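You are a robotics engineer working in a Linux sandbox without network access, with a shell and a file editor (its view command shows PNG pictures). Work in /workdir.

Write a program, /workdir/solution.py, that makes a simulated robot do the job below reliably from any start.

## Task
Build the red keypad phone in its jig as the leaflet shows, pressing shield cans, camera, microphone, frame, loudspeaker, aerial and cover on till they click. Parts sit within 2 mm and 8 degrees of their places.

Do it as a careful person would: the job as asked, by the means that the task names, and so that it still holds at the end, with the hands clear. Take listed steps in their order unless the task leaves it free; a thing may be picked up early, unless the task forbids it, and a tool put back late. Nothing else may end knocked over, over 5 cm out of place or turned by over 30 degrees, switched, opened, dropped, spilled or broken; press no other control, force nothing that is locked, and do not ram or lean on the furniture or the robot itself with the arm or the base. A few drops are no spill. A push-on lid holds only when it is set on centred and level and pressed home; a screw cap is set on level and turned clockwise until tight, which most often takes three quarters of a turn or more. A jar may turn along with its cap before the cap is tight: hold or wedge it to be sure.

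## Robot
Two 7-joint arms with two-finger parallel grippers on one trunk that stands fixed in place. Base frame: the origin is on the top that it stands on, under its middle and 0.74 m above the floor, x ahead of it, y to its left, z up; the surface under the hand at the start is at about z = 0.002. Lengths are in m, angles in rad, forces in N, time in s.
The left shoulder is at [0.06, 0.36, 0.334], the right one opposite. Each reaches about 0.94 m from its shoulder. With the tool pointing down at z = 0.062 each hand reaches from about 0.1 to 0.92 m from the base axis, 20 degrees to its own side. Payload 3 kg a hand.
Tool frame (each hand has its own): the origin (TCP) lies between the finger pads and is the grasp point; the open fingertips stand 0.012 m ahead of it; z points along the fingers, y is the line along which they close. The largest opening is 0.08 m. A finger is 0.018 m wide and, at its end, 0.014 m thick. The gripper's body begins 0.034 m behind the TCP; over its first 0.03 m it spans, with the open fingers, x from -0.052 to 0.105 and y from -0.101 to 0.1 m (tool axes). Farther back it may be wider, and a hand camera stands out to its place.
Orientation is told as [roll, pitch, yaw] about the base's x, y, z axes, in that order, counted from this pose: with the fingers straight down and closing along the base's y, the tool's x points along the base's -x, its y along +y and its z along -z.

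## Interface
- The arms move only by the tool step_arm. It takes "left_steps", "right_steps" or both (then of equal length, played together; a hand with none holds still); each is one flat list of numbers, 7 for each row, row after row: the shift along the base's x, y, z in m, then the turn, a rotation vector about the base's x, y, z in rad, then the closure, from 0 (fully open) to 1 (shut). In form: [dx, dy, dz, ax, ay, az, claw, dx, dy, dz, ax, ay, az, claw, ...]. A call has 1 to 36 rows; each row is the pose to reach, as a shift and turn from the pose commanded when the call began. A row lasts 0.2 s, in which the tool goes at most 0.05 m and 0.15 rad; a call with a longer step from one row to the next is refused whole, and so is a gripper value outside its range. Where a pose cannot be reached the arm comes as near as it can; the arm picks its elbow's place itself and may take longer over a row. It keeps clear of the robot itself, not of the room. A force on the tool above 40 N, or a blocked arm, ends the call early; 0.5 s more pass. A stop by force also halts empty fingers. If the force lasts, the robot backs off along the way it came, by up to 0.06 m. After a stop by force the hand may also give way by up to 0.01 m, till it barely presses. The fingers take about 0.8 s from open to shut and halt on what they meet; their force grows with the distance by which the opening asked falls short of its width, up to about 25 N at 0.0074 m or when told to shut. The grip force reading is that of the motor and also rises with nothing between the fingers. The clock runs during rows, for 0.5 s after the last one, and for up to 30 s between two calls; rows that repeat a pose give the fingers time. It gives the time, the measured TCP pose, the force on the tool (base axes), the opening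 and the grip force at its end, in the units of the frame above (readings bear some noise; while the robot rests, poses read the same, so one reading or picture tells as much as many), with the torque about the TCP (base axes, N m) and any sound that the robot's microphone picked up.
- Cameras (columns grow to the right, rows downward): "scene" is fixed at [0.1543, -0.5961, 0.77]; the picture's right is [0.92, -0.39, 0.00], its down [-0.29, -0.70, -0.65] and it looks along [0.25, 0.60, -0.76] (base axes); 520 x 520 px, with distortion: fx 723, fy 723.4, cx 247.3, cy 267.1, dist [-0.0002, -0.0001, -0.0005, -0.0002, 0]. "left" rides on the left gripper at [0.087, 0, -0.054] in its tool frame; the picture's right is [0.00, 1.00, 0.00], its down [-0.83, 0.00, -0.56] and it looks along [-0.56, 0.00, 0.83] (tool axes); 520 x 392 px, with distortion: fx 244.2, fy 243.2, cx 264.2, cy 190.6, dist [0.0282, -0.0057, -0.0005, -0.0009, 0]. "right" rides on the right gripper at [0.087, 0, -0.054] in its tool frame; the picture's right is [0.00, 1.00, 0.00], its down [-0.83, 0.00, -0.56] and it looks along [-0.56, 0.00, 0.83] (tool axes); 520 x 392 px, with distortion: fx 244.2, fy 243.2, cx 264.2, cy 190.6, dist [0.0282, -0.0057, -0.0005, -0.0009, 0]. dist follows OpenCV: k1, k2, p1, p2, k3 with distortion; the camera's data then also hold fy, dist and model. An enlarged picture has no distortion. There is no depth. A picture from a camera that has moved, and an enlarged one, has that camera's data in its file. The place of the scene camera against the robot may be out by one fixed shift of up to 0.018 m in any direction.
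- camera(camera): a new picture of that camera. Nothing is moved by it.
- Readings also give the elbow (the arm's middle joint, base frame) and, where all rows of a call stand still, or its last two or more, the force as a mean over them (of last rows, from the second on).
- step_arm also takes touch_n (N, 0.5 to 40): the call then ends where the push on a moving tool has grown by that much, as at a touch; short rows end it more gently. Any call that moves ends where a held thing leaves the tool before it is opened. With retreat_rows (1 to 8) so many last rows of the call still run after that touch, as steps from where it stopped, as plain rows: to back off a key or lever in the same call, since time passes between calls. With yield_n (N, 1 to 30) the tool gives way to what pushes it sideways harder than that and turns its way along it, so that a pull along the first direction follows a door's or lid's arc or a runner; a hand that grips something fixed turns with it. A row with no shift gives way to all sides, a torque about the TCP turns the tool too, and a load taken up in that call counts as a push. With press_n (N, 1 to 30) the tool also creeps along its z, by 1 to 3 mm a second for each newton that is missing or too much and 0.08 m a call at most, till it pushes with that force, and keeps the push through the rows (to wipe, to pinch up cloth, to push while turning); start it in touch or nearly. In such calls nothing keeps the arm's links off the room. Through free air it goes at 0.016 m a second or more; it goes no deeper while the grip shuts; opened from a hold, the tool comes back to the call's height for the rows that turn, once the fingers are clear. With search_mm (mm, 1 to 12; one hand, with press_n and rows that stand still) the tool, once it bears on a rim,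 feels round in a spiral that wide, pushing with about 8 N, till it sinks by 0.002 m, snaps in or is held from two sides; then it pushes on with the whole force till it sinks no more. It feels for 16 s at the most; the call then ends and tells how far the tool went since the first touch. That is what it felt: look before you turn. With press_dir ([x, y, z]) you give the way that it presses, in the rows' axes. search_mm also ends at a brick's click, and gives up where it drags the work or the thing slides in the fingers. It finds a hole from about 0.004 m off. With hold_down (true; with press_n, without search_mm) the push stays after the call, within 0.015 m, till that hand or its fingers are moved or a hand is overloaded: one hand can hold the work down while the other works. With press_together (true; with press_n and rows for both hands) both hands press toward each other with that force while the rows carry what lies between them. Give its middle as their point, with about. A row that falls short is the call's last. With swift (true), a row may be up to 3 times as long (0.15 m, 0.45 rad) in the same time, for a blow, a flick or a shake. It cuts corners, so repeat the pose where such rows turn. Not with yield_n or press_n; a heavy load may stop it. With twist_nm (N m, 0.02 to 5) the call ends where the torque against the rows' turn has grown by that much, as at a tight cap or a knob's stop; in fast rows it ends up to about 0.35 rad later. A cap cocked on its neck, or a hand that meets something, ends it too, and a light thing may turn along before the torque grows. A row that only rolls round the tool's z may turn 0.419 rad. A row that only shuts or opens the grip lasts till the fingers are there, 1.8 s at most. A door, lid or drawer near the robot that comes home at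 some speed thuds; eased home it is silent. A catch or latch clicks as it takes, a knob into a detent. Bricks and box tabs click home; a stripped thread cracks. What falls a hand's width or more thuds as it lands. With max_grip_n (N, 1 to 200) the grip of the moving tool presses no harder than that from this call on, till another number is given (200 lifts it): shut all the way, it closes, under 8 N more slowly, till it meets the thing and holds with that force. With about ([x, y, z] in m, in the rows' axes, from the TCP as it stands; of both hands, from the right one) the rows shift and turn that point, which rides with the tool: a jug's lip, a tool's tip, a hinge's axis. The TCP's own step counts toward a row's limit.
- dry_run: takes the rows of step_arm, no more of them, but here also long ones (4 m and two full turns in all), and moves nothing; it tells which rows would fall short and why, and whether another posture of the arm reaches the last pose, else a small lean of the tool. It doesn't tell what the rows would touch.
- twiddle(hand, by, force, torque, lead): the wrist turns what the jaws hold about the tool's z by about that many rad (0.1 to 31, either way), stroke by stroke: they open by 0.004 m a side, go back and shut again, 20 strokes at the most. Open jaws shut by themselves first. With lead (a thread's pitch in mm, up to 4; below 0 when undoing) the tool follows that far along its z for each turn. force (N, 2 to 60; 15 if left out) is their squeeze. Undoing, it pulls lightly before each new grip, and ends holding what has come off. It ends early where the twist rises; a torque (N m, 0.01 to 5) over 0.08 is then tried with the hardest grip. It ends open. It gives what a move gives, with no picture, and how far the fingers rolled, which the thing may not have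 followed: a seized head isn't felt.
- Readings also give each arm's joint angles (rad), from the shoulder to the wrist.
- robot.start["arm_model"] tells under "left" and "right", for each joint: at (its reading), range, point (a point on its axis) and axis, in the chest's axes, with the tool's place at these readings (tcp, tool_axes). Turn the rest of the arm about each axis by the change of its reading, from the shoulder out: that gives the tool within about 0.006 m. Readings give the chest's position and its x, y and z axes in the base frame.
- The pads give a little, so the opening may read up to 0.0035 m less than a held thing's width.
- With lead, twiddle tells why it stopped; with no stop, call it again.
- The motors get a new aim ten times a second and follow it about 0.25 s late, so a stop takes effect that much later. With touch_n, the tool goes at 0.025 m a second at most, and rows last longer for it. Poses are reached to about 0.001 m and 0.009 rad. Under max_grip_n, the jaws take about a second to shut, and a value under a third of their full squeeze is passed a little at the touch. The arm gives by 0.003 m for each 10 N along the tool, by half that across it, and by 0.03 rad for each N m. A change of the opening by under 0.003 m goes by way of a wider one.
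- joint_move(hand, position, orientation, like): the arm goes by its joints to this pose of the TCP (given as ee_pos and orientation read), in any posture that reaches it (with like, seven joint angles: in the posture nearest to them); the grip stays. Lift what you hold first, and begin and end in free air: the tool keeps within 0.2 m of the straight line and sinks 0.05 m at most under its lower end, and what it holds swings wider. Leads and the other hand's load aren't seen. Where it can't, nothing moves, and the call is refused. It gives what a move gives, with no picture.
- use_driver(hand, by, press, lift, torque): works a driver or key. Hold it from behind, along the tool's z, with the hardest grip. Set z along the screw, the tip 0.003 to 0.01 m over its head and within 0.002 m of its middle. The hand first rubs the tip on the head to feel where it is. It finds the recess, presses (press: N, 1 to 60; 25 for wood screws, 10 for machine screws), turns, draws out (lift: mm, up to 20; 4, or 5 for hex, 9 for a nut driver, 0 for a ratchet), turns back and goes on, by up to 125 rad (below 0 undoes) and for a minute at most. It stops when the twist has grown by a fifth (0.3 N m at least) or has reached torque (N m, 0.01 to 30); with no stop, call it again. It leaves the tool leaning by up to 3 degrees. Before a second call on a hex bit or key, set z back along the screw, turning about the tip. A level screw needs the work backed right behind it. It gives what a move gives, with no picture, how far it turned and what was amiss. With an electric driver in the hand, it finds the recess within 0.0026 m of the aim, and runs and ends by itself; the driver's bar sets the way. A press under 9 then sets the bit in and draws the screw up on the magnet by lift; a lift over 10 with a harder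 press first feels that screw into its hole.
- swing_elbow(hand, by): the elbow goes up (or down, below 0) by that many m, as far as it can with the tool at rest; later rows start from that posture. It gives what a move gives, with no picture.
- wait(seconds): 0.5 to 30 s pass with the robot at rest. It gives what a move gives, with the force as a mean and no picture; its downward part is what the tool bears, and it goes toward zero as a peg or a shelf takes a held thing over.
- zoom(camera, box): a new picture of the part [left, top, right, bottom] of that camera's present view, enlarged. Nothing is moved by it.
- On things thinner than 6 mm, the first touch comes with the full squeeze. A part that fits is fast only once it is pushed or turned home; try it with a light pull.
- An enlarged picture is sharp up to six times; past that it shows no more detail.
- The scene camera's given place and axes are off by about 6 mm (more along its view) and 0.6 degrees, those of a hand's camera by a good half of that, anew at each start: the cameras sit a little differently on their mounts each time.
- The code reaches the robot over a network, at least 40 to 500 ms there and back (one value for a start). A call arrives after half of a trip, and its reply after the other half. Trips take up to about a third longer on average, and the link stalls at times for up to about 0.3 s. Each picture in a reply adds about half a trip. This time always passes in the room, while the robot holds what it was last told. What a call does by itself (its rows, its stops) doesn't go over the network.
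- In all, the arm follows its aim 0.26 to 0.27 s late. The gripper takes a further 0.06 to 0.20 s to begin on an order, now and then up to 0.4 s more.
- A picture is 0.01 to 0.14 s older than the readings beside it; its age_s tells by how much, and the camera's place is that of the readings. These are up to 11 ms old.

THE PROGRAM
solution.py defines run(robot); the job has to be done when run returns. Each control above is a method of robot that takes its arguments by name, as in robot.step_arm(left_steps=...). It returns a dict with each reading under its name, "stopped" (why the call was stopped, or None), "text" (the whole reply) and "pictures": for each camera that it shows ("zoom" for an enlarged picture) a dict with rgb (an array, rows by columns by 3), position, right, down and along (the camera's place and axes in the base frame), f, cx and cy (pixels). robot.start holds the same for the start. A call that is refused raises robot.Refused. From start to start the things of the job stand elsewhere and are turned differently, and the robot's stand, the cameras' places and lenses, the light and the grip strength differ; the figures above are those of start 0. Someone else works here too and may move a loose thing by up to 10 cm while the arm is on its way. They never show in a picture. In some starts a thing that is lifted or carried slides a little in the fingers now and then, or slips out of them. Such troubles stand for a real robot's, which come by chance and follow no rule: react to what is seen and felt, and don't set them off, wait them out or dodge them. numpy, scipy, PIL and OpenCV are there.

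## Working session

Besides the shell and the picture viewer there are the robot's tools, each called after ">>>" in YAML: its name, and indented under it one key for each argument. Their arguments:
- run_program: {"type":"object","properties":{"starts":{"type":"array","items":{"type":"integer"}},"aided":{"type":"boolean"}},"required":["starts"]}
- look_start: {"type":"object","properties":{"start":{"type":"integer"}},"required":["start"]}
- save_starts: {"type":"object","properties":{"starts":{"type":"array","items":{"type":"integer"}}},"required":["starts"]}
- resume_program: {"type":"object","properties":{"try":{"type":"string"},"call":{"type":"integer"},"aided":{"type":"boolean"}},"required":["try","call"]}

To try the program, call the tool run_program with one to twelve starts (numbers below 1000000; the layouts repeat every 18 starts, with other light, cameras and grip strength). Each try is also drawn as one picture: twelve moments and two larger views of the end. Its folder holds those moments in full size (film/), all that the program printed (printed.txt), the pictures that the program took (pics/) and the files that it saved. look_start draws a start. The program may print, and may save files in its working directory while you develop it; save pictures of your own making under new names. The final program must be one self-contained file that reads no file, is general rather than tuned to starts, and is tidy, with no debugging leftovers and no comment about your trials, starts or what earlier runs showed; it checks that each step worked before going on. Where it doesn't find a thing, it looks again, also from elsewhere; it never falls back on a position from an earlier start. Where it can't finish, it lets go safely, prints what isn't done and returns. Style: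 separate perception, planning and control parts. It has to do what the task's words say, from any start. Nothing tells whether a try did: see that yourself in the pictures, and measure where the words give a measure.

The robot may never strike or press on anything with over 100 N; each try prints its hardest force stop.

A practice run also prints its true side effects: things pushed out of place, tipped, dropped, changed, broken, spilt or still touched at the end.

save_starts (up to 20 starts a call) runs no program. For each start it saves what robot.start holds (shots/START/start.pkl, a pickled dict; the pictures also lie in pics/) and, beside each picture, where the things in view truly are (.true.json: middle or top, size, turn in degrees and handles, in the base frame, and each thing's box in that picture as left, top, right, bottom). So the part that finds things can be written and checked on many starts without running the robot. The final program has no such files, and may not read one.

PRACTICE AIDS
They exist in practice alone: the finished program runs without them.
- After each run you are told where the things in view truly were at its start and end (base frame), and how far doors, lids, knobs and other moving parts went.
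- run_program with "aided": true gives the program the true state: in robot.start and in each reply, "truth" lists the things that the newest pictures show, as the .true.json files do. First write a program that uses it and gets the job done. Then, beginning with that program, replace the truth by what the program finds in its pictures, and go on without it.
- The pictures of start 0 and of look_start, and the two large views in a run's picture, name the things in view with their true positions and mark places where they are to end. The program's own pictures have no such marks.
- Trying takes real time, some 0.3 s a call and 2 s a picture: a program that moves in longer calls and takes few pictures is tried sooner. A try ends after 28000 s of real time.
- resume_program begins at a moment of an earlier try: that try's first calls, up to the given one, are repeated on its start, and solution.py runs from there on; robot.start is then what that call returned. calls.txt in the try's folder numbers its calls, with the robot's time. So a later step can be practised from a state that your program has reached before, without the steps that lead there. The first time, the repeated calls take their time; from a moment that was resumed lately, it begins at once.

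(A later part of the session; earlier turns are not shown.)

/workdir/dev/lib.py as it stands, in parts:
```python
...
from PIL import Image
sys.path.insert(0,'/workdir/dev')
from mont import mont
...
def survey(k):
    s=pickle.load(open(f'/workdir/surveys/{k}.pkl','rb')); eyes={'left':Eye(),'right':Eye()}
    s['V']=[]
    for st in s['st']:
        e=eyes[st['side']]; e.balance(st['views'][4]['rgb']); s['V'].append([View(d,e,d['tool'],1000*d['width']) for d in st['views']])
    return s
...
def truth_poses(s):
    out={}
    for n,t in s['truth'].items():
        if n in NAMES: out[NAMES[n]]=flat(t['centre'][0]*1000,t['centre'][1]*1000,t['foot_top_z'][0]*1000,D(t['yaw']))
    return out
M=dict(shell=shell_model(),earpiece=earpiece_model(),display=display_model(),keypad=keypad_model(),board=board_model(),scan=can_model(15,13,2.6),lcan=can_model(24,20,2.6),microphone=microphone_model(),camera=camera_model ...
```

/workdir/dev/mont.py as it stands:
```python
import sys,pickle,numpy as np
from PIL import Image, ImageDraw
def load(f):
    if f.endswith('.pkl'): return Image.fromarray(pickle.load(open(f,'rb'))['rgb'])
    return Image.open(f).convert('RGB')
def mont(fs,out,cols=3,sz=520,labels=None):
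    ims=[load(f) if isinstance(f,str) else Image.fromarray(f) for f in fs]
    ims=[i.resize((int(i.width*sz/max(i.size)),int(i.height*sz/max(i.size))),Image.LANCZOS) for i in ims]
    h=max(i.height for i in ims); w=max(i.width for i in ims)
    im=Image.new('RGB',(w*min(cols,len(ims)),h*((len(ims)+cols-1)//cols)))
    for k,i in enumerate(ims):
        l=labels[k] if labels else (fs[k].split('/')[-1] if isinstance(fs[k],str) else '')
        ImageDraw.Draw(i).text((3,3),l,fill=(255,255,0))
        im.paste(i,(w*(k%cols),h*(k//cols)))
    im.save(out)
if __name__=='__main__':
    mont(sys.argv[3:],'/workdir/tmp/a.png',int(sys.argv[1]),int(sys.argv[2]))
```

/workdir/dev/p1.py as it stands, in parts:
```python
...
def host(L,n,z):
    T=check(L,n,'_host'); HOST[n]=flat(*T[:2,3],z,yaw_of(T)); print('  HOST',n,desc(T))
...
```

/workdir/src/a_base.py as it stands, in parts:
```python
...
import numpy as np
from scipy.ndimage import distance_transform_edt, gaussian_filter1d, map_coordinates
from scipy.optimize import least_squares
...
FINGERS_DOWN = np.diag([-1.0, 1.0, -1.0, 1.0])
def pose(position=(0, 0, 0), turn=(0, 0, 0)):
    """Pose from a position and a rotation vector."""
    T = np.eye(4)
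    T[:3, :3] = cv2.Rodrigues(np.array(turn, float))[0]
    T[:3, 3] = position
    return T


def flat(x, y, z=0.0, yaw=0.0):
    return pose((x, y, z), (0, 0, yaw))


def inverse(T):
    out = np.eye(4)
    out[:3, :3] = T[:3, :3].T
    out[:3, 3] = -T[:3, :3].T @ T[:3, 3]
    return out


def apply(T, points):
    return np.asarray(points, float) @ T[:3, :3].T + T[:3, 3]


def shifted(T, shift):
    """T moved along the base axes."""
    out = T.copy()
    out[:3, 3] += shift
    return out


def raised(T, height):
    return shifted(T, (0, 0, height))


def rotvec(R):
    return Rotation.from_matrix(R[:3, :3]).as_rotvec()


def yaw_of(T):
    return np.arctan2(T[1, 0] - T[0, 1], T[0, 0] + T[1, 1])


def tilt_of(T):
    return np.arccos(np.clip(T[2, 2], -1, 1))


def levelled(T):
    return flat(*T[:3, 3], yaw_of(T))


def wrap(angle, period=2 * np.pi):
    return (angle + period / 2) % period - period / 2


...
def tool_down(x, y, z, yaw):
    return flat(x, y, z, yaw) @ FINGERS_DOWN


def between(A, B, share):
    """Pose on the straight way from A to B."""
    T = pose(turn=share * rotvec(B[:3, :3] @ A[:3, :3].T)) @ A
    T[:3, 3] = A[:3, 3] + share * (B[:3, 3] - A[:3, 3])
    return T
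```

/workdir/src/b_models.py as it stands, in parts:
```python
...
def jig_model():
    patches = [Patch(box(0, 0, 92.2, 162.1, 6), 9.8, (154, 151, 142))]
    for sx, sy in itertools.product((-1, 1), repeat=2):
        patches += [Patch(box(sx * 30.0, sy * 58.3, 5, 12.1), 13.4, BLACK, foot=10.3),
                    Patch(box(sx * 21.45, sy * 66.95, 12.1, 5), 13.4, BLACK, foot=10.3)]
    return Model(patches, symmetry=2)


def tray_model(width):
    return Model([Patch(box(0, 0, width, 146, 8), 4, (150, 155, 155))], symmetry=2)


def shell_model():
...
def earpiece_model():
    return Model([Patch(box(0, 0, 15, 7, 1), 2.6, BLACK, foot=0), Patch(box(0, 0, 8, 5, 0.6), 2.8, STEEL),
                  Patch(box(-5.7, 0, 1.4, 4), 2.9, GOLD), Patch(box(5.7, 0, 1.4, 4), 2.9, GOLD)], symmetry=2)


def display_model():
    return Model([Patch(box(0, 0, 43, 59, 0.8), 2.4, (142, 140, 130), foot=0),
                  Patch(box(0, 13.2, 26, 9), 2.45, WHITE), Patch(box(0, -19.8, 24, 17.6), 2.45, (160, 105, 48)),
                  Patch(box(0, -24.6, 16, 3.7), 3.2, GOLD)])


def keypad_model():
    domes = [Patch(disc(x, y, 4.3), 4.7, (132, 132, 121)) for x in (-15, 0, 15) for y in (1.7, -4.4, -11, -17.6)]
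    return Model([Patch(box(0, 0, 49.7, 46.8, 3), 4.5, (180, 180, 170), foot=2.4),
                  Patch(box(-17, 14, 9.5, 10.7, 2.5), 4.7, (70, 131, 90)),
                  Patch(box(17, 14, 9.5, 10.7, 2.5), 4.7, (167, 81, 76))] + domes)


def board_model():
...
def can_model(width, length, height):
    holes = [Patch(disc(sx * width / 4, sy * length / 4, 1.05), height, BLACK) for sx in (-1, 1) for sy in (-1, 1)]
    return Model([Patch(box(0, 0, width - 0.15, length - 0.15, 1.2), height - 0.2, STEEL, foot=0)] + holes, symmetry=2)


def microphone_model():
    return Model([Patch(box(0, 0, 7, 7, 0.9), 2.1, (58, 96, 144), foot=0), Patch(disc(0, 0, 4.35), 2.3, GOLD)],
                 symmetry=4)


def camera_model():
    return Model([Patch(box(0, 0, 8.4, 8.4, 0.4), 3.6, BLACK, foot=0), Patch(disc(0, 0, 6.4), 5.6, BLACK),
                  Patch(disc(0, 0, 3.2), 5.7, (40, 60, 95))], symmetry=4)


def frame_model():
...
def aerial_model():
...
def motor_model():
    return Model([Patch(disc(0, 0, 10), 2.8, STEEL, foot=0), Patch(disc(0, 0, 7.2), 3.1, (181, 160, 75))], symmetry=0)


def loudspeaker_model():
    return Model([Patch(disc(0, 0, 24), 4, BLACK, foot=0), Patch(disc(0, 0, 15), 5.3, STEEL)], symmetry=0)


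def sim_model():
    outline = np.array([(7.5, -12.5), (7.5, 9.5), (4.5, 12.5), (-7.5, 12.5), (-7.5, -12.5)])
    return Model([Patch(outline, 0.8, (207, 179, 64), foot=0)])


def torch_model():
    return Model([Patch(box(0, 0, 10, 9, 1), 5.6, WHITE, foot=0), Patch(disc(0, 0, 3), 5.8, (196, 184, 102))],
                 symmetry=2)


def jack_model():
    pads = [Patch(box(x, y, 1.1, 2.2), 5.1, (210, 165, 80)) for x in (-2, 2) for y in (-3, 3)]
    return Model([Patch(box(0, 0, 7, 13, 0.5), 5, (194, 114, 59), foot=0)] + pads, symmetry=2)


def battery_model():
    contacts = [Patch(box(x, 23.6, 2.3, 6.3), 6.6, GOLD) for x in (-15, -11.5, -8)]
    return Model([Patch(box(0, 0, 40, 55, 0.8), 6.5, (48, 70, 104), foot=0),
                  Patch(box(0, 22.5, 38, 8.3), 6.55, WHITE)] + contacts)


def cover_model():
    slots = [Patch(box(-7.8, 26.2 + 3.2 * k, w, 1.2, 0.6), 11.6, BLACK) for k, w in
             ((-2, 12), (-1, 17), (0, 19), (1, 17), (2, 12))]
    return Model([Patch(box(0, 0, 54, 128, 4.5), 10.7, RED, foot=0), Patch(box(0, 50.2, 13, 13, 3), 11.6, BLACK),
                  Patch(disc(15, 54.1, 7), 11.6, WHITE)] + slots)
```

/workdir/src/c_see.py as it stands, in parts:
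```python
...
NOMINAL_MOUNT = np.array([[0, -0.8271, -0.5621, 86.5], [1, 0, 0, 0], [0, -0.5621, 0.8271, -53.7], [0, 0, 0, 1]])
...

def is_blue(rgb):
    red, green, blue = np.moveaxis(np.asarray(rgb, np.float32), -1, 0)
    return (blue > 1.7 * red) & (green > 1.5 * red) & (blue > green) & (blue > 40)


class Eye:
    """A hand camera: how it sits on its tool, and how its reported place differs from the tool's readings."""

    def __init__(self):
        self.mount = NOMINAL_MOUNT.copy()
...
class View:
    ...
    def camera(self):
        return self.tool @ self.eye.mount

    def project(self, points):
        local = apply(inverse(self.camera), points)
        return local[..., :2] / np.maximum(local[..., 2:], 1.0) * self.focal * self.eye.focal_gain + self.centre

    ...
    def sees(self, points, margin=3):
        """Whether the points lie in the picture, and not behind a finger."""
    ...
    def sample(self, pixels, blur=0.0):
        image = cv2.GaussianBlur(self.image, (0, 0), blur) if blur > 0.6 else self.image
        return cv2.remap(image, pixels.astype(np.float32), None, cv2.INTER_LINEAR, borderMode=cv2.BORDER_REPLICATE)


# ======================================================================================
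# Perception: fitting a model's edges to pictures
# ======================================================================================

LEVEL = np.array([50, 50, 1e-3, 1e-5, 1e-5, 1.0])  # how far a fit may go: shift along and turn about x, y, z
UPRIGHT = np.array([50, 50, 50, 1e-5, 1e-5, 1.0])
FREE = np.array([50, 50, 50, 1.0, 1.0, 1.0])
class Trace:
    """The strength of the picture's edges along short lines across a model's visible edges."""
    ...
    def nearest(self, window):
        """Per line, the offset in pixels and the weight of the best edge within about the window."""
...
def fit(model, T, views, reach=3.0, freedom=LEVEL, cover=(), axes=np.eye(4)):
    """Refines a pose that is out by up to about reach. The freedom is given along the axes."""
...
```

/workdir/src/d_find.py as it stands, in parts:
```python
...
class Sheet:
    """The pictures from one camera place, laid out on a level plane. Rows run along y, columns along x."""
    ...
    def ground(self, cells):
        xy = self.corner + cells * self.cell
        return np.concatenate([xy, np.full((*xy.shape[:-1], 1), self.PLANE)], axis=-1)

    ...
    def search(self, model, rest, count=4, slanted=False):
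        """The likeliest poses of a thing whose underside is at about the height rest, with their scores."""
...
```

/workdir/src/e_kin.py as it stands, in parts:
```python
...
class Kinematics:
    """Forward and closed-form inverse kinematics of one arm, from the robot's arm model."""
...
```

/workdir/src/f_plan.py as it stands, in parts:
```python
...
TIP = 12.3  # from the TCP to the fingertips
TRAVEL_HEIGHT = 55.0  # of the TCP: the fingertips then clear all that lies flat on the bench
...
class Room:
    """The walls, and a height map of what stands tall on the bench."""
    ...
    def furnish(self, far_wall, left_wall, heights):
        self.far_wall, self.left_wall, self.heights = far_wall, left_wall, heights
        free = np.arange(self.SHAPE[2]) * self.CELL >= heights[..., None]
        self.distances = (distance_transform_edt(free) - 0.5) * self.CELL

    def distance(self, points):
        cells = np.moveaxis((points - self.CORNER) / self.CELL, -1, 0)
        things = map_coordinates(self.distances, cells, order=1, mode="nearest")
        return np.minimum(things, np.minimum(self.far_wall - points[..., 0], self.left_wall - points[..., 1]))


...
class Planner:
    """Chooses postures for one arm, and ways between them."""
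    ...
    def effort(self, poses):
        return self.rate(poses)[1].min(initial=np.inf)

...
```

View /workdir/tmp/a.png

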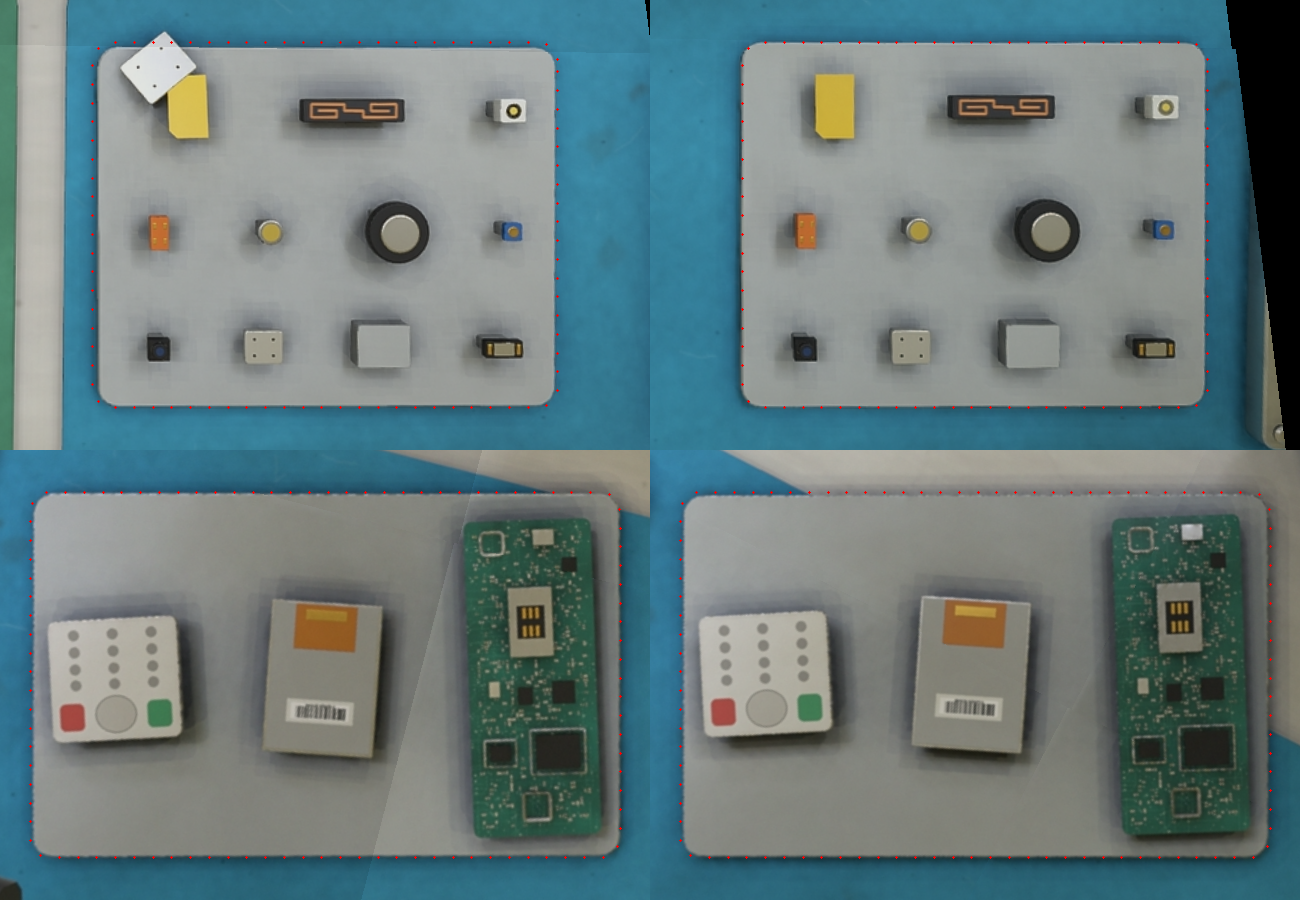

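```bash
cd /workdir; python - <<'E'
s=open('src/c_see.py').read()
s=s.replace('''def is_blue(rgb):
    red, green, blue = np.moveaxis(np.asarray(rgb, np.float32), -1, 0)
    return (blue > 1.7 * red) & (green > 1.5 * red) & (blue > green) & (blue > 40)
''','''def is_blue(rgb):
    red, green, blue = np.moveaxis(np.asarray(rgb, np.float32), -1, 0)
    return (blue > 1.8 * red) & (green > 1.7 * red) & (blue > green) & (blue > 30)


def is_green(rgb):
    red, green, blue = np.moveaxis(np.asarray(rgb, np.float32), -1, 0)
    return (green > 1.35 * red) & (green > 1.08 * blue) & (green > 30)
''')
s=s.replace('''        return cv2.remap(image, pixels.astype(np.float32), None, cv2.INTER_LINEAR, borderMode=cv2.BORDER_REPLICATE)
''','''        return cv2.remap(image, pixels.astype(np.float32), None, cv2.INTER_LINEAR, borderMode=cv2.BORDER_REPLICATE)

    def shows(self, test, points):
        """Whether the points, in rows and columns, are in view and their colour passes the test."""
        return self.sees(points) & test(np.exp(self.sample(self.project(points), 0.8)) - 20)
''')
s+='''

def resolve(model, T, views, cover=(), heights=(0, -4, 4, -8, 8, -12, 12)):
    """The pose from several pictures, given one that suits the first but may be at a wrong height or slope."""
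    ray = T[:3, 3] - views[0].camera[:3, 3]
    ray /= ray[2]
    starts = [shifted(T, ray * h) for h in heights if -3 < T[2, 3] + h < 32]
    fits = []
    for start in starts or [T]:
        fits.append(fit(model, fit(model, start, views, 2.0, UPRIGHT, cover).pose, views, 0.7, FREE, cover))
        if fits[-1].support > 0.75:
            break
    return max(fits, key=lambda f: f.score)


def calibrate(model, T, views):
    """Sets the mount and the focal length of the camera by pictures of a thing whose height is known."""
    eye, height = views[0].eye, T[2, 3]

    def place(unknowns):
        eye.mount, eye.focal_gain = NOMINAL_MOUNT @ pose(unknowns[:3], unknowns[3:6]), 1 + unknowns[6]
        return flat(*unknowns[7:9], height, unknowns[9])

    def misses(unknowns):
        there = place(unknowns)
        out = [w * np.sum(across * (view.project(apply(there, points)) - pixels), 1)
               for view, points, pixels, across, w in edges]
        return np.concatenate([*out, unknowns[:7] / [8, 8, 8, 0.02, 0.02, 0.02, 0.004]])

    unknowns = np.r_[np.zeros(7), T[:2, 3], yaw_of(T)]
    for reach in (8.0, 2.0, 0.7):
        edges, T = [], place(unknowns)
        for view in views:
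            alone = fit(model, T, [view], reach, UPRIGHT)
            trace = Trace(model, alone.pose, view, 0.7)
            offsets, merit = trace.nearest(0.3)
            pixels = trace.pixels + trace.across * offsets[:, None]
            weight = merit * trace.pixel_size / 0.25 * (alone.support > 0.5)
            edges.append((view, model.points[trace.index], pixels, trace.across, weight))
        unknowns = least_squares(misses, unknowns, loss="soft_l1", x_scale="jac").x
    return fit(model, place(unknowns), views, 0.7)
'''
open('src/c_see.py','w').write(s)
E
cat > src/d_survey.py <<'E'
# ======================================================================================
# Perception: the bench
# ======================================================================================

MAT_TOP, TALLEST, LEAFLET_SLOPE = 2.0, 275.0, 1.4


def sightings(model, sheets, rest, count=3, slanted=False):
    """The places where the pictures may show the thing, as (score, pose), the likeliest first."""
    matches = [(score, T, sheet) for sheet in sheets for score, T in sheet.search(model, rest, count, slanted)]
    found = []
    for score, T, sheet in sorted(matches, key=lambda match: -match[0])[:3 * count]:
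        views = [view for view in sheet.views if view.sees(apply(T, model.points)).mean() > 0.1]
        if views:
            result = fit(model, T, views, 3 + model.radius / 40, FREE if slanted else LEVEL)
            found.append((score * result.score, result.pose))
    return sorted(found, key=lambda sighting: -sighting[0])


def covers(model, T, points, margin=0.0):
    """Whether the points lie over or under the thing's outline, grown by the margin."""
    local = apply(inverse(levelled(T)), np.concatenate([points[..., :2], 0 * points[..., :1]], axis=-1))
    return np.all(np.abs(local[..., :2]) < model.size[:2] / 2 + margin, axis=-1)


class Ground:
    """Where the mats lie, where they are bare, and what stands tall on them."""

    CELL = 2.5
    CORNER = np.array([0.0, -1000.0])
    SHAPE = (400, 800)

    def __init__(self, views):
        self.views = views
        xy = np.moveaxis(np.indices(self.SHAPE), 0, -1) * self.CELL + self.CORNER
        self.points = np.dstack([xy, np.full(self.SHAPE, MAT_TOP)])
        self.blue, self.green = (self._large_areas(test) for test in (is_blue, is_green))
        self.mats = self._hull(self.blue) | self._hull(self.green)

    def _large_areas(self, test):
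        seen = np.any([view.shows(test, self.points) for view in self.views], axis=0)
        labels, _ = label(binary_opening(seen, iterations=2))
        return (labels > 0) & (np.bincount(labels.ravel())[labels] * self.CELL**2 > 9000)

    def _hull(self, cells):
        hull = np.zeros(self.SHAPE, np.uint8)
        if cells.any():
            cv2.fillConvexPoly(hull, cv2.convexHull(np.int32(np.argwhere(cells)[:, ::-1])), 1)
        return hull > 0

    def cell_of(self, points):
        cells = np.round((points[..., :2] - self.CORNER) / self.CELL).astype(int)
        return tuple(np.moveaxis(np.clip(cells, 0, np.array(self.SHAPE) - 1), -1, 0))

    def height_at(self, points):
        return MAT_TOP * self.mats[self.cell_of(points)]

    def tall_things(self, flat_things, where):
        """Heights at the points of all that hides the mats and is not known to be flat."""
        blue_zone, green_zone = (np.maximum.accumulate(self._hull(m), axis=0) for m in (self.blue, self.green))
        green_zone = np.maximum.accumulate(green_zone[:, ::-1], axis=1)[:, ::-1]
        hidden = (blue_zone | green_zone) & ~self.blue & ~self.green
        for model, T in flat_things:
            hidden &= ~covers(model, T, self.points, 6)
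        hidden = binary_opening(hidden, iterations=4)
        ahead = np.cumsum(hidden, axis=0)
        depth = (ahead - np.maximum.accumulate(ahead * ~hidden, axis=0)) * self.CELL
        limit = np.where(blue_zone, np.minimum(LEAFLET_SLOPE * depth, TALLEST), TALLEST * hidden)
        heights = maximum_filter(limit, 3)[self.cell_of(where)]
        for z in np.arange(TALLEST, 20, -15):
            points = np.dstack([where, np.full(heights.shape, z)])
            past = [view.shows(lambda rgb: is_blue(rgb) | is_green(rgb), points) for view in self.views]
            heights[np.any(past, axis=0) & (heights > z)] = z
        return heights
E
sed -i 's/^from scipy.ndimage import distance_transform_edt, gaussian_filter1d, map_coordinates/from scipy.ndimage import (binary_opening, distance_transform_edt, gaussian_filter1d, label, map_coordinates,\n                           maximum_filter)/' src/a_base.py
cat > tmp/t.py <<'E'
import sys; sys.path.insert(0,'/workdir/dev')
from lib import *
ims=[]; TR=[tray_model(236),tray_model(186)]
REST=dict(shell=2,frame=2,cover=2,battery=2,lcan=2,scan=11.3)
import os
for k in range(18):
    s=survey(k); P=truth_poses(s); t=time.time()
    if not os.path.exists(f'tmp/things{k}.pkl'):
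        sheets=[Sheet(V[:4],V[0].camera[:3,3]+[10,0,0],np.array([220,300]),.55) for V in s['V']]
        big=sightings(TR[0],sheets,2,2)[0][1]; small=[T for sc,T in sightings(TR[1],sheets,2,3) if not covers(TR[0],big,T[:3,3])][0]
        for n in('cover','aerial'): P[n]=sightings(M[n],sheets,REST.get(n,13.1),1)[0][1]
        pickle.dump((P,big,small),open(f'tmp/things{k}.pkl','wb'))
    P,big,small=pickle.load(open(f'tmp/things{k}.pkl','rb'))
    things=[(M[n],T) for n,T in P.items()]+[(TR[0],big),(TR[1],small),(jig_model(),s['J'])]
    t=time.time(); g=Ground([V[4] for V in s['V']]); room=Room(); H=g.tall_things(things,room.ground); print(k,'%.1f'%(time.time()-t),end='; ')
    pickle.dump((H,g.mats,g.blue),open(f'tmp/room{k}.pkl','wb'))
    im=np.full((*g.SHAPE,3),200,np.uint8); im[g.mats]=(170,170,120); im[g.blue]=(60,120,170); im[g.green]=(60,150,90)
    Hf=np.kron(H,np.ones((4,4))); Hf=np.roll(Hf,(-2,-2),(0,1)); im[Hf>0]=np.c_[255+0*Hf[Hf>0],255-Hf[Hf>0]*.92,0*Hf[Hf>0]]
    for m,T in things[::-1]: cv2.polylines(im,[np.int32((apply(T,np.c_[m.patches[0].outline,0*m.patches[0].outline[:,0]])[:,1::-1]-g.CORNER[::-1])/2.5)],True,(0,0,0))
    c=int((s['J'][1,3]+1000)/2.5); im=np.ascontiguousarray(im[20:280,c-230:c+190][::-1,::-1]); cv2.putText(im,str(k),(5,250),0,.7,(0,0,255),2); ims.append(im)
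Image.fromarray(np.vstack([np.hstack(ims[i:i+3]) for i in range(0,18,3)])).save('tmp/a.png')
E
time python tmp/t.py
```

```text
0 3.2; 1 3.2; 2 3.1; 3 3.0; 4 3.2; 5 3.3; 6 3.3; 7 3.1; 8 3.2; 9 3.3; 10 3.2; 11 3.1; 12 3.2; 13 3.3; 14 3.2; 15 3.3; 16 3.1; 17 3.3; 
real	1m46.883s
user	2m5.701s
sys	0m0.863s
```

View /workdir/tmp/a.png

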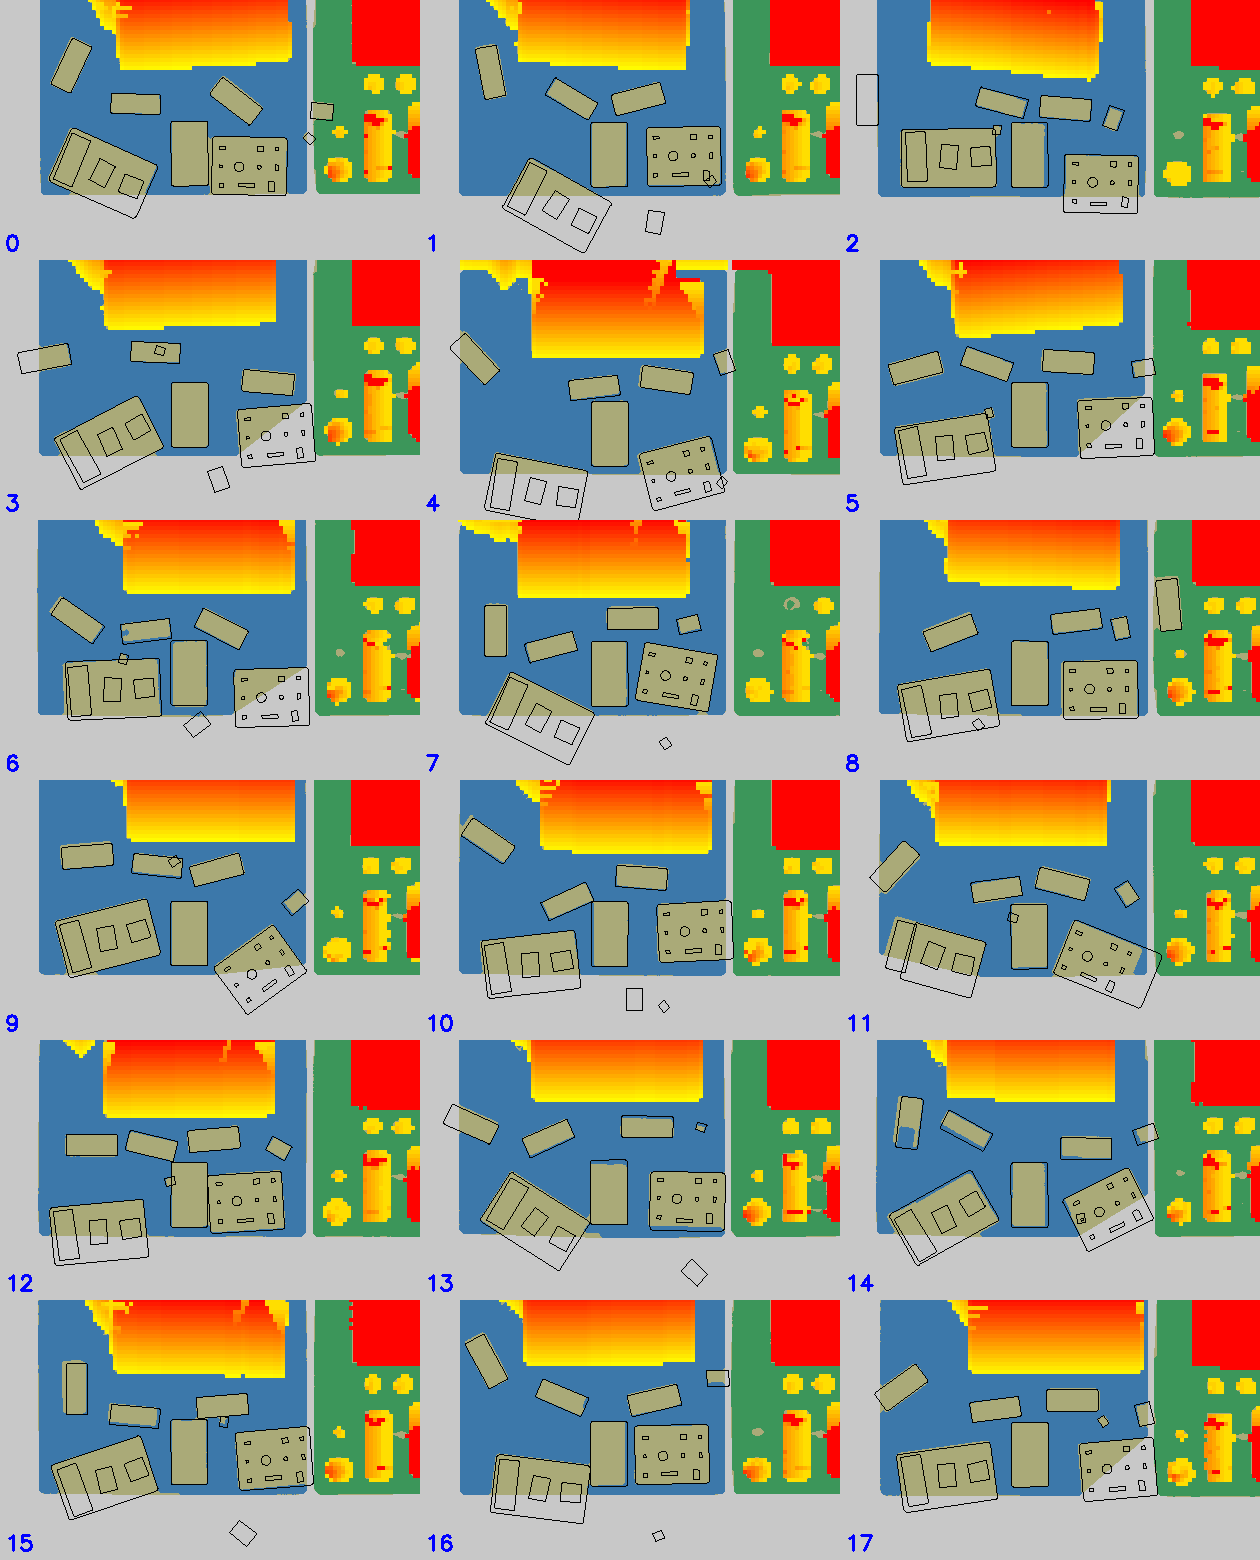

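```bash
cd /workdir
cat > src/b_parts.py <<'E'
# ======================================================================================
# The build, in the leaflet's order
# ======================================================================================

ACROSS, ALONG = 0, 1  # the part's axis along which the fingers close


@dataclass
class Grip:
    axis: int
    tip: float  # height of the fingertips over the part's underside
    shifts: tuple = (0,)  # of the fingers along the gripped sides
    squeeze: float = 3.0


@dataclass
class Press:
    spot: tuple  # on the part
    axis: int
    force: float  # the most that it bears, in newtons


@dataclass(eq=False)
class Thing:
    name: str
    model: Model
    rest: float = MAT_TOP  # the usual height of its underside
    pose: np.ndarray = None


@dataclass(eq=False)
class Part(Thing):
    host: Thing = None
    seat: tuple = None  # in the host's frame
    grips: list = None
    press: Press = None
    tray: Thing = None
    fitted: bool = False
    failed_grasps: list = field(default_factory=list)

    @property
    def place(self):
        return levelled(self.host.pose) @ flat(*self.seat)


def phone_kit():
    """The jig, the two trays and the parts."""
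    jig = Thing("jig", jig_model())
    wide, small = Thing("wide tray", tray_model(236)), Thing("small tray", tray_model(186))
    parts = []

    def add(name, model, tray, host, seat, grips, press=None):
        parts.append(Part(name, model, 13.1 if tray else MAT_TOP, None, host, seat, grips, press, tray))
        return parts[-1]

    spread = (0, -15, 15, -30, 30)
    shell = add("front shell", shell_model(), None, jig, (0, 0, 10), [Grip(ACROSS, 1.5, spread)])
    add("earpiece", earpiece_model(), small, shell, (0, 54.3, 1.7), [Grip(ACROSS, 0.6, (-4.8, 4.8))])
    add("display", display_model(), wide, shell, (0, 17.1, 1.9), [Grip(ALONG, 0.7), Grip(ACROSS, 0.5)])
    add("keypad", keypad_model(), wide, shell, (0, -38.5, 0.2), [Grip(ACROSS, 2.7)])
    board = add("circuit board", board_model(), wide, shell, (0, 0, 5.0), [Grip(ACROSS, -0.5, spread[:3])])
    add("small shield can", can_model(15, 13, 2.6), small, board, (13.5, 29, 1.1),
        [Grip(ALONG, 0.4), Grip(ACROSS, 0.4)], Press((0, 0, 2.4), ALONG, 14))
    add("large shield can", can_model(24, 20, 2.6), None, board, (-9, 29, 1.1),
        [Grip(ALONG, 0.5, (0, -5, 5)), Grip(ACROSS, 0.5, (0, -5, 5))], Press((0, 0, 2.4), ALONG, 14))
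    add("microphone", microphone_model(), small, board, (14, -53, 1.1),
        [Grip(ACROSS, 0, (5, -5)), Grip(ALONG, 0, (5, -5))], Press((0, 0, 2.3), ACROSS, 12))
    add("camera", camera_model(), small, board, (0, 50, 1.1),
        [Grip(ACROSS, 1), Grip(ALONG, 1)], Press((0, 0, 5.7), ACROSS, 12))
    frame = add("inner frame", frame_model(), None, board, (0, 0, 1.1),
                [Grip(ACROSS, 2.5, spread)], Press((0, -1, 3.8), ACROSS, 18))
    add("aerial", aerial_model(), small, frame, (0, -54.7, 3.8),
        [Grip(ALONG, 1.6), Grip(ACROSS, 1.6)], Press((0, 0, 4.1), ACROSS, 5))
    add("vibration motor", motor_model(), small, frame, (15, 20, 3.8), [Grip(ALONG, 0.4)])
    add("loudspeaker", loudspeaker_model(), small, frame, (-8, 26, 3.8),
        [Grip(ALONG, 1.6), Grip(ACROSS, 1.6)], Press((0, 0, 5.3), ALONG, 10))
    add("SIM card", sim_model(), small, frame, (0, -22, 2.6), [Grip(ALONG, -1.2, squeeze=2)])
    add("torch", torch_model(), small, frame, (15.8, 53.9, 3.8), [Grip(ACROSS, 2.8), Grip(ALONG, 2.8)])
    add("earphone jack", jack_model(), small, frame, (-14.5, 52.3, 3.8), [Grip(ACROSS, 2.5)])
    add("battery", battery_model(), None, frame, (0, -19.1, 3.8), [Grip(ACROSS, 3.3), Grip(ALONG, 3.3)])
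    add("back cover", cover_model(), None, shell, (0, 0, 7.5),
        [Grip(ACROSS, 4, spread)], Press((0, 0, 10.7), ALONG, 25))
    return jig, [wide, small], parts


E
sed -i 's/^MAT_TOP, TALLEST, LEAFLET_SLOPE = 2.0, 275.0, 1.4/TALLEST, LEAFLET_SLOPE = 275.0, 1.4/' src/d_survey.py
sed -i 's/^ACROSS, ALONG = 0, 1 /MAT_TOP = 2.0\nACROSS, ALONG = 0, 1 /' src/b_parts.py
cat > src/f_task.py <<'E'
# ======================================================================================
# Planning: grasps
# ======================================================================================

SPARE = 5.0  # by which the open fingers are wider than the part
HIGH_VIEW = 170.0  # height of the TCP for a steep look


def finger_points(narrow, wide):
    """The undersides of both fingertips, over a range of openings, in the tool's frame."""
    x = np.linspace(-8.8, 8.8, 19)
    z = TIP - np.interp(np.abs(x), [5.8, 7.3, 8.8], [0, 1, 2.5])
    y = np.arange(narrow / 2, wide / 2 + 14.2, 0.7)
    return np.array([(a, side * b, c) for a, c in zip(x, z) for b in y for side in (-1, 1)])


def depth_in(things, ground, points):
    """How deep the deepest of the points lies under the top of the things or the ground; negative if clear."""
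    depth = np.max(ground.height_at(points) - points[:, 2])
    for model, T in things:
        if np.linalg.norm(T[:2, 3] - points[0, :2]) < model.radius + 130:
            local = apply(inverse(T), points)
            depth = max(depth, np.max(model.height_at(local) - local[:, 2]))
    return depth


def at_height(T, z):
    return raised(T, z - T[2, 3])


def hover(T):
    """The pose from which the tool comes in to T along its fingers."""
    return shifted(T, T[:3, 2] * max(TRAVEL_HEIGHT - T[2, 3], 15) / T[2, 2])


def upright_if_nearly(T):
    return levelled(T) if tilt_of(T) < 0.05 else T


@dataclass
class Grasp:
    hand: object
    grip: Grip
    turn: float  # by which a symmetric part is taken round
    hold: np.ndarray  # the tool's pose in the frame of the turned part
    width: float
    cost: float

    def tool_at(self, T):
        return upright_if_nearly(T) @ flat(0, 0, 0, self.turn) @ self.hold


def holds(part):
    """All ways to lay the fingers on a part: grip, turn, tool pose on the part, and how much each is disliked."""
    symmetry = part.model.symmetry or 8
    for rank, grip in enumerate(part.grips):
        for step, shift, flip in itertools.product(range(symmetry), grip.shifts, (0, np.pi)):
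            spot = (0, shift) if grip.axis == ACROSS else (shift, 0)
            hold = tool_down(*spot, grip.tip + TIP, flip + (np.pi / 2 if grip.axis == ACROSS else 0))
            dislike = 3 * rank + (abs(shift) - abs(grip.shifts[0])) / 10 + 5 * bool(step and part.tray)
            yield grip, 2 * np.pi * step / symmetry, hold, dislike


def picks(part, T, hands, things, ground):
    """The grasps that leave room for the fingers round the part lying at T, with the cost of picking it."""
    side = part.model.patches[0].z
    for grip, turn, hold, dislike in holds(part):
        width = part.model.size[grip.axis]
        tool = upright_if_nearly(T) @ flat(0, 0, 0, turn) @ hold
        depth = depth_in(things, ground, apply(tool, finger_points(width, width + SPARE + 1)))
        lift = max(0, depth + (0.25 if side > 2 else -0.3)) / abs(tool[2, 2])
        if grip.tip + lift > max(side - 1.1, side / 2, grip.tip):
            continue
        for hand in hands:
            grasp = Grasp(hand, grip, turn, raised(hold, lift), width, dislike + 2 * lift)
            tool = grasp.tool_at(T)
            grasp.cost += sum(4 for failed in part.failed_grasps if np.abs(failed - tool)[:3, :3].max() < 0.3)
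            yield grasp


def release_pose(part, T, held, width, things, ground):
    """Where the tool lets go of a part that is to lie at T; held is the part's pose in the tool's frame."""
    tool = T @ inverse(held)
    upright = levelled(tool @ FINGERS_DOWN) @ FINGERS_DOWN
    lean = np.linalg.norm(rotvec(tool @ inverse(upright)))
    tool = between(upright, tool, min(1, 0.15 / max(lean, 1e-9)) if part.model.radius > 20 else 0)
    tool = shifted(tool, T[:3, 3] - (tool @ held)[:3, 3])
    outline = part.model.patches[0].outline
    sag = T[2, 3] - apply(tool @ held, np.c_[outline, 0 * outline[:, 0]])[:, 2].min()
    depth = depth_in(things, ground, apply(tool, finger_points(width, width + SPARE)))
    return raised(tool, max(depth, sag / 2) + 0.5)


def best_grasp(part, start, goal, hands, things, ground):
    """The cheapest grasp that takes the part from start to goal; None if there is none. The goal may be None."""
    options = []
    for grasp in picks(part, start, hands, things, ground):
        stops = [grasp.tool_at(start)]
        if goal is not None:
            stops.append(release_pose(part, goal, inverse(grasp.hold), grasp.width, things, ground))
            grasp.cost += 0.6 * ((stops[1] @ inverse(grasp.hold))[2, 3] - goal[2, 3])
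        grasp.cost += grasp.hand.reluctance
        options.append((grasp, stops))
    best = None
    for grasp, stops in sorted(options, key=lambda option: option[0].cost):
        for tool in stops:
            if grasp.cost < (best.cost if best else np.inf):
                grasp.cost += grasp.hand.planner.effort([hover(tool), tool])
        if grasp.cost < (best.cost if best else np.inf):
            best = grasp
    return best


def free_places(part, near, things, ground, room):
    """Poses on the bare blue mat with room for the part and the fingers, the nearest first."""
    bare = ground.blue_mat & (room.distance(ground.points) > 15)
    for model, T in things:
        bare &= ~covers(model, T, ground.points, 3)
    half = part.model.size[:2] / 2 + np.where(part.model.size[:2] < 80, 22, 4)
    patch = np.mgrid[-1:1:13j, -1:1:13j, 0:1].reshape(3, -1).T * [*half, 0]
    spots = ground.points[::6, ::6][bare[::6, ::6]]
    for spot in spots[np.argsort(np.linalg.norm(spots - near[:3, 3], axis=1))]:
        for turn in (0, np.pi / 2, -np.pi / 2, np.pi):
            T = flat(*spot, yaw_of(near) + turn)
            if bare[ground.cell_of(apply(T, patch))].all():
                yield T


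E
python - <<'E'
s=open('/workdir/src/d_survey.py').read()
s=s.replace('''        self.mats = self._hull(self.blue) | self._hull(self.green)
''','''        self.blue_mat, self.green_mat = self._hull(self.blue), self._hull(self.green)
''').replace('''        return MAT_TOP * self.mats[self.cell_of(points)]''','''        cells = self.cell_of(points)
        return MAT_TOP * (self.blue_mat[cells] | self.green_mat[cells])''').replace('''(np.maximum.accumulate(self._hull(m), axis=0) for m in (self.blue, self.green))''','''(np.maximum.accumulate(mat, axis=0) for mat in (self.blue_mat, self.green_mat))''')
open('/workdir/src/d_survey.py','w').write(s)
E
cat >> dev/lib.py <<'E'
SHORT=dict(zip(['front shell','earpiece','display','keypad','circuit board','small shield can','large shield can','microphone','camera','inner frame','aerial','vibration motor','loudspeaker','SIM card','torch','earphone jack','battery','back cover'],M))
E
cat > dev/reach.py <<'E'
import sys; sys.path.insert(0,'/workdir/dev')
from lib import *
from types import SimpleNamespace as NS
def world(k):
    s=survey(k); P,big,small=pickle.load(open(f'tmp/things{k}.pkl','rb')); H=pickle.load(open(f'tmp/room{k}.pkl','rb'))[0]
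    g=Ground([V[4] for V in s['V']]); room=Room(); J=s['J']; room.furnish(J[0,3]+425,J[1,3]+525,H)
    jig,trays,parts=phone_kit(); jig.pose=flat(*J[:3,3],wrap(yaw_of(J)+np.pi/2,np.pi)-np.pi/2); trays[0].pose,trays[1].pose=big,small
    hands=[NS(side=x,reluctance=0,planner=Planner(Kinematics(s['start']['arm_model'][x],flat(0,0,334)),room,np.array([0,0,334.]))) for x in('left','right')]
    for p in parts:
        p.pose=P[SHORT[p.name]]
        if p.tray and p.name!='small shield can': p.pose[2,3]=13.1
    return s,g,room,jig,trays,parts,hands
if __name__=='__main__':
  for k in map(int,sys.argv[1:]):
    s,g,room,jig,trays,parts,hands=world(k); line=''; t=time.time()
    for p in parts:
        things=[(x.model,x.pose) for x in [jig,*trays,*parts] if x is not p]
        b=best_grasp(p,p.pose,p.place,hands,things,g)
        if b: line+=' %s:%s%.0f'%(SHORT[p.name][:3],b.hand.side[0],b.cost)+('' if b.grip is p.grips[0] else '*')+("'" if b.turn and p.tray else '')
        else:
            b=best_grasp(p,p.pose,None,hands,things,g); line+=' %s:NONE(%s)'%(SHORT[p.name][:3],'pick '+b.hand.side[0] if b else '%d fit'%len(list(picks(p,p.pose,hands,things,g))))
        p.pose=p.place
    print('%2d'%k,line,'%.0fs'%(time.time()-t),flush=True)
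E
(OMP_NUM_THREADS=1 python dev/reach.py 0 1 2 3 4 5 6 7 8 & OMP_NUM_THREADS=1 python dev/reach.py 9 10 11 12 13 14 15 16 17; wait) | sort -n
```

```text
 0  she:l1 ear:l2 dis:r4 key:r4 boa:r3 sca:l1 lca:NONE(0 fit) mic:r2 cam:l2 fra:r2 aer:l3 mot:l2 spe:r2 sim:l6 tor:r1 jac:l2 bat:l3 cov:l1 2s
 1  she:l2 ear:r2 dis:r4 key:NONE(4 fit) boa:r3 sca:l1 lca:NONE(16 fit) mic:r2 cam:l3 fra:r1 aer:l2 mot:l2 spe:l1 sim:l5 tor:l1 jac:NONE(8 fit) bat:r2 cov:l1 2s
 2  she:l5 ear:r2 dis:r4 key:r4 boa:l4 sca:r1 lca:NONE(0 fit) mic:r2 cam:l3 fra:r2 aer:r4 mot:l3 spe:r1 sim:r6 tor:r1 jac:NONE(8 fit) bat:r1 cov:r2 3s
 3  she:l1 ear:l2 dis:r4 key:r4 boa:r4 sca:l1 lca:NONE(0 fit) mic:l3 cam:l6* fra:NONE(20 fit) aer:r3 mot:l3 spe:l2 sim:l6 tor:r2 jac:NONE(8 fit) bat:r4 cov:l1 2s
 4  she:l3 ear:r9 dis:l8 key:NONE(4 fit) boa:l6 sca:l4 lca:NONE(0 fit) mic:r9 cam:l8* fra:l7 aer:r9 mot:l6 spe:l5 sim:NONE(pick l) tor:r8 jac:NONE(8 fit) bat:NONE(pick l) cov:NONE(20 fit) 3s
 5  she:l1 ear:l2 dis:r4 key:r4 boa:r4 sca:l1 lca:r5* mic:l2 cam:l8* fra:l2 aer:r3 mot:l2 spe:l2 sim:l9 tor:l2 jac:NONE(8 fit) bat:l1 cov:l1 2s
 6  she:r1 ear:l2 dis:r4 key:r3 boa:r3 sca:l1 lca:NONE(0 fit) mic:l3 cam:l6* fra:r1 aer:r3 mot:l3 spe:l2 sim:l6 tor:r2 jac:NONE(8 fit) bat:r1 cov:l1 2s
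 7  she:l2 ear:l5 dis:l7 key:NONE(4 fit) boa:l4 sca:l4 lca:NONE(pick r) mic:l5 cam:l4 fra:l2 aer:l7 mot:l5 spe:l4 sim:l7 tor:l4 jac:l6 bat:l4 cov:NONE(20 fit) 4s
 8  she:r1 ear:l2 dis:r4 key:r4 boa:r4 sca:l1 lca:r2 mic:r2 cam:l4 fra:l1 aer:r3 mot:l2 spe:l2 sim:l6 tor:r2 jac:NONE(8 fit) bat:l1 cov:NONE(20 fit) 3s
 9  she:l1 ear:r3 dis:r4 key:r3 boa:r3 sca:l1 lca:NONE(0 fit) mic:r3 cam:l2 fra:r4 aer:r4 mot:l3 spe:r3 sim:l6 tor:r4 jac:l2 bat:l1 cov:l2 2s
10  she:l1 ear:l2 dis:r4 key:r4 boa:r3 sca:l1 lca:r7* mic:r2 cam:l4 fra:r1 aer:l2 mot:l2 spe:l1 sim:l8 tor:l1 jac:l4 bat:r2 cov:NONE(20 fit) 3s
11  she:l1 ear:l2 dis:r4 key:r4 boa:r3 sca:l1 lca:NONE(0 fit) mic:r2 cam:l5* fra:r1 aer:r3 mot:l3 spe:l2 sim:r7 tor:r1 jac:l2 bat:l1 cov:l1 2s
12  she:l3 ear:r3 dis:l7 key:l7 boa:l5 sca:r2 lca:NONE(0 fit) mic:r3 cam:r2 fra:l4 aer:r3 mot:r3 spe:r2 sim:r6 tor:r2 jac:r1 bat:l2 cov:NONE(20 fit) 3s
13  she:l1 ear:l2 dis:r4 key:r4 boa:r3 sca:l1 lca:l3 mic:r2 cam:l5* fra:r1 aer:l3 mot:l2 spe:l1 sim:l5 tor:l2 jac:NONE(8 fit) bat:r3 cov:l3 3s
14  she:l1 ear:r2 dis:r4 key:r4 boa:r4 sca:l1 lca:l2 mic:l3 cam:l2 fra:r1 aer:r3 mot:l2 spe:l2 sim:l6 tor:r2 jac:l1 bat:l1 cov:l1 3s
15  she:l1 ear:r2 dis:r4 key:r4 boa:r4 sca:l1 lca:r1 mic:r2 cam:l7* fra:r1 aer:r3 mot:l2 spe:l1 sim:l8 tor:r1 jac:NONE(8 fit) bat:NONE(8 fit) cov:r2 2s
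16  she:l7 ear:r2 dis:r4 key:r4 boa:r3 sca:l1 lca:NONE(48 fit) mic:r2 cam:l2 fra:r2 aer:l2 mot:l2 spe:l1 sim:l5 tor:r1 jac:l3 bat:l1 cov:r1 3s
17  she:l1 ear:l2 dis:r4 key:r4 boa:r3 sca:l1 lca:l1 mic:l2 cam:l7* fra:r1 aer:r3 mot:l3 spe:l2 sim:l6 tor:r2 jac:NONE(8 fit) bat:l1 cov:NONE(20 fit) 3s
```

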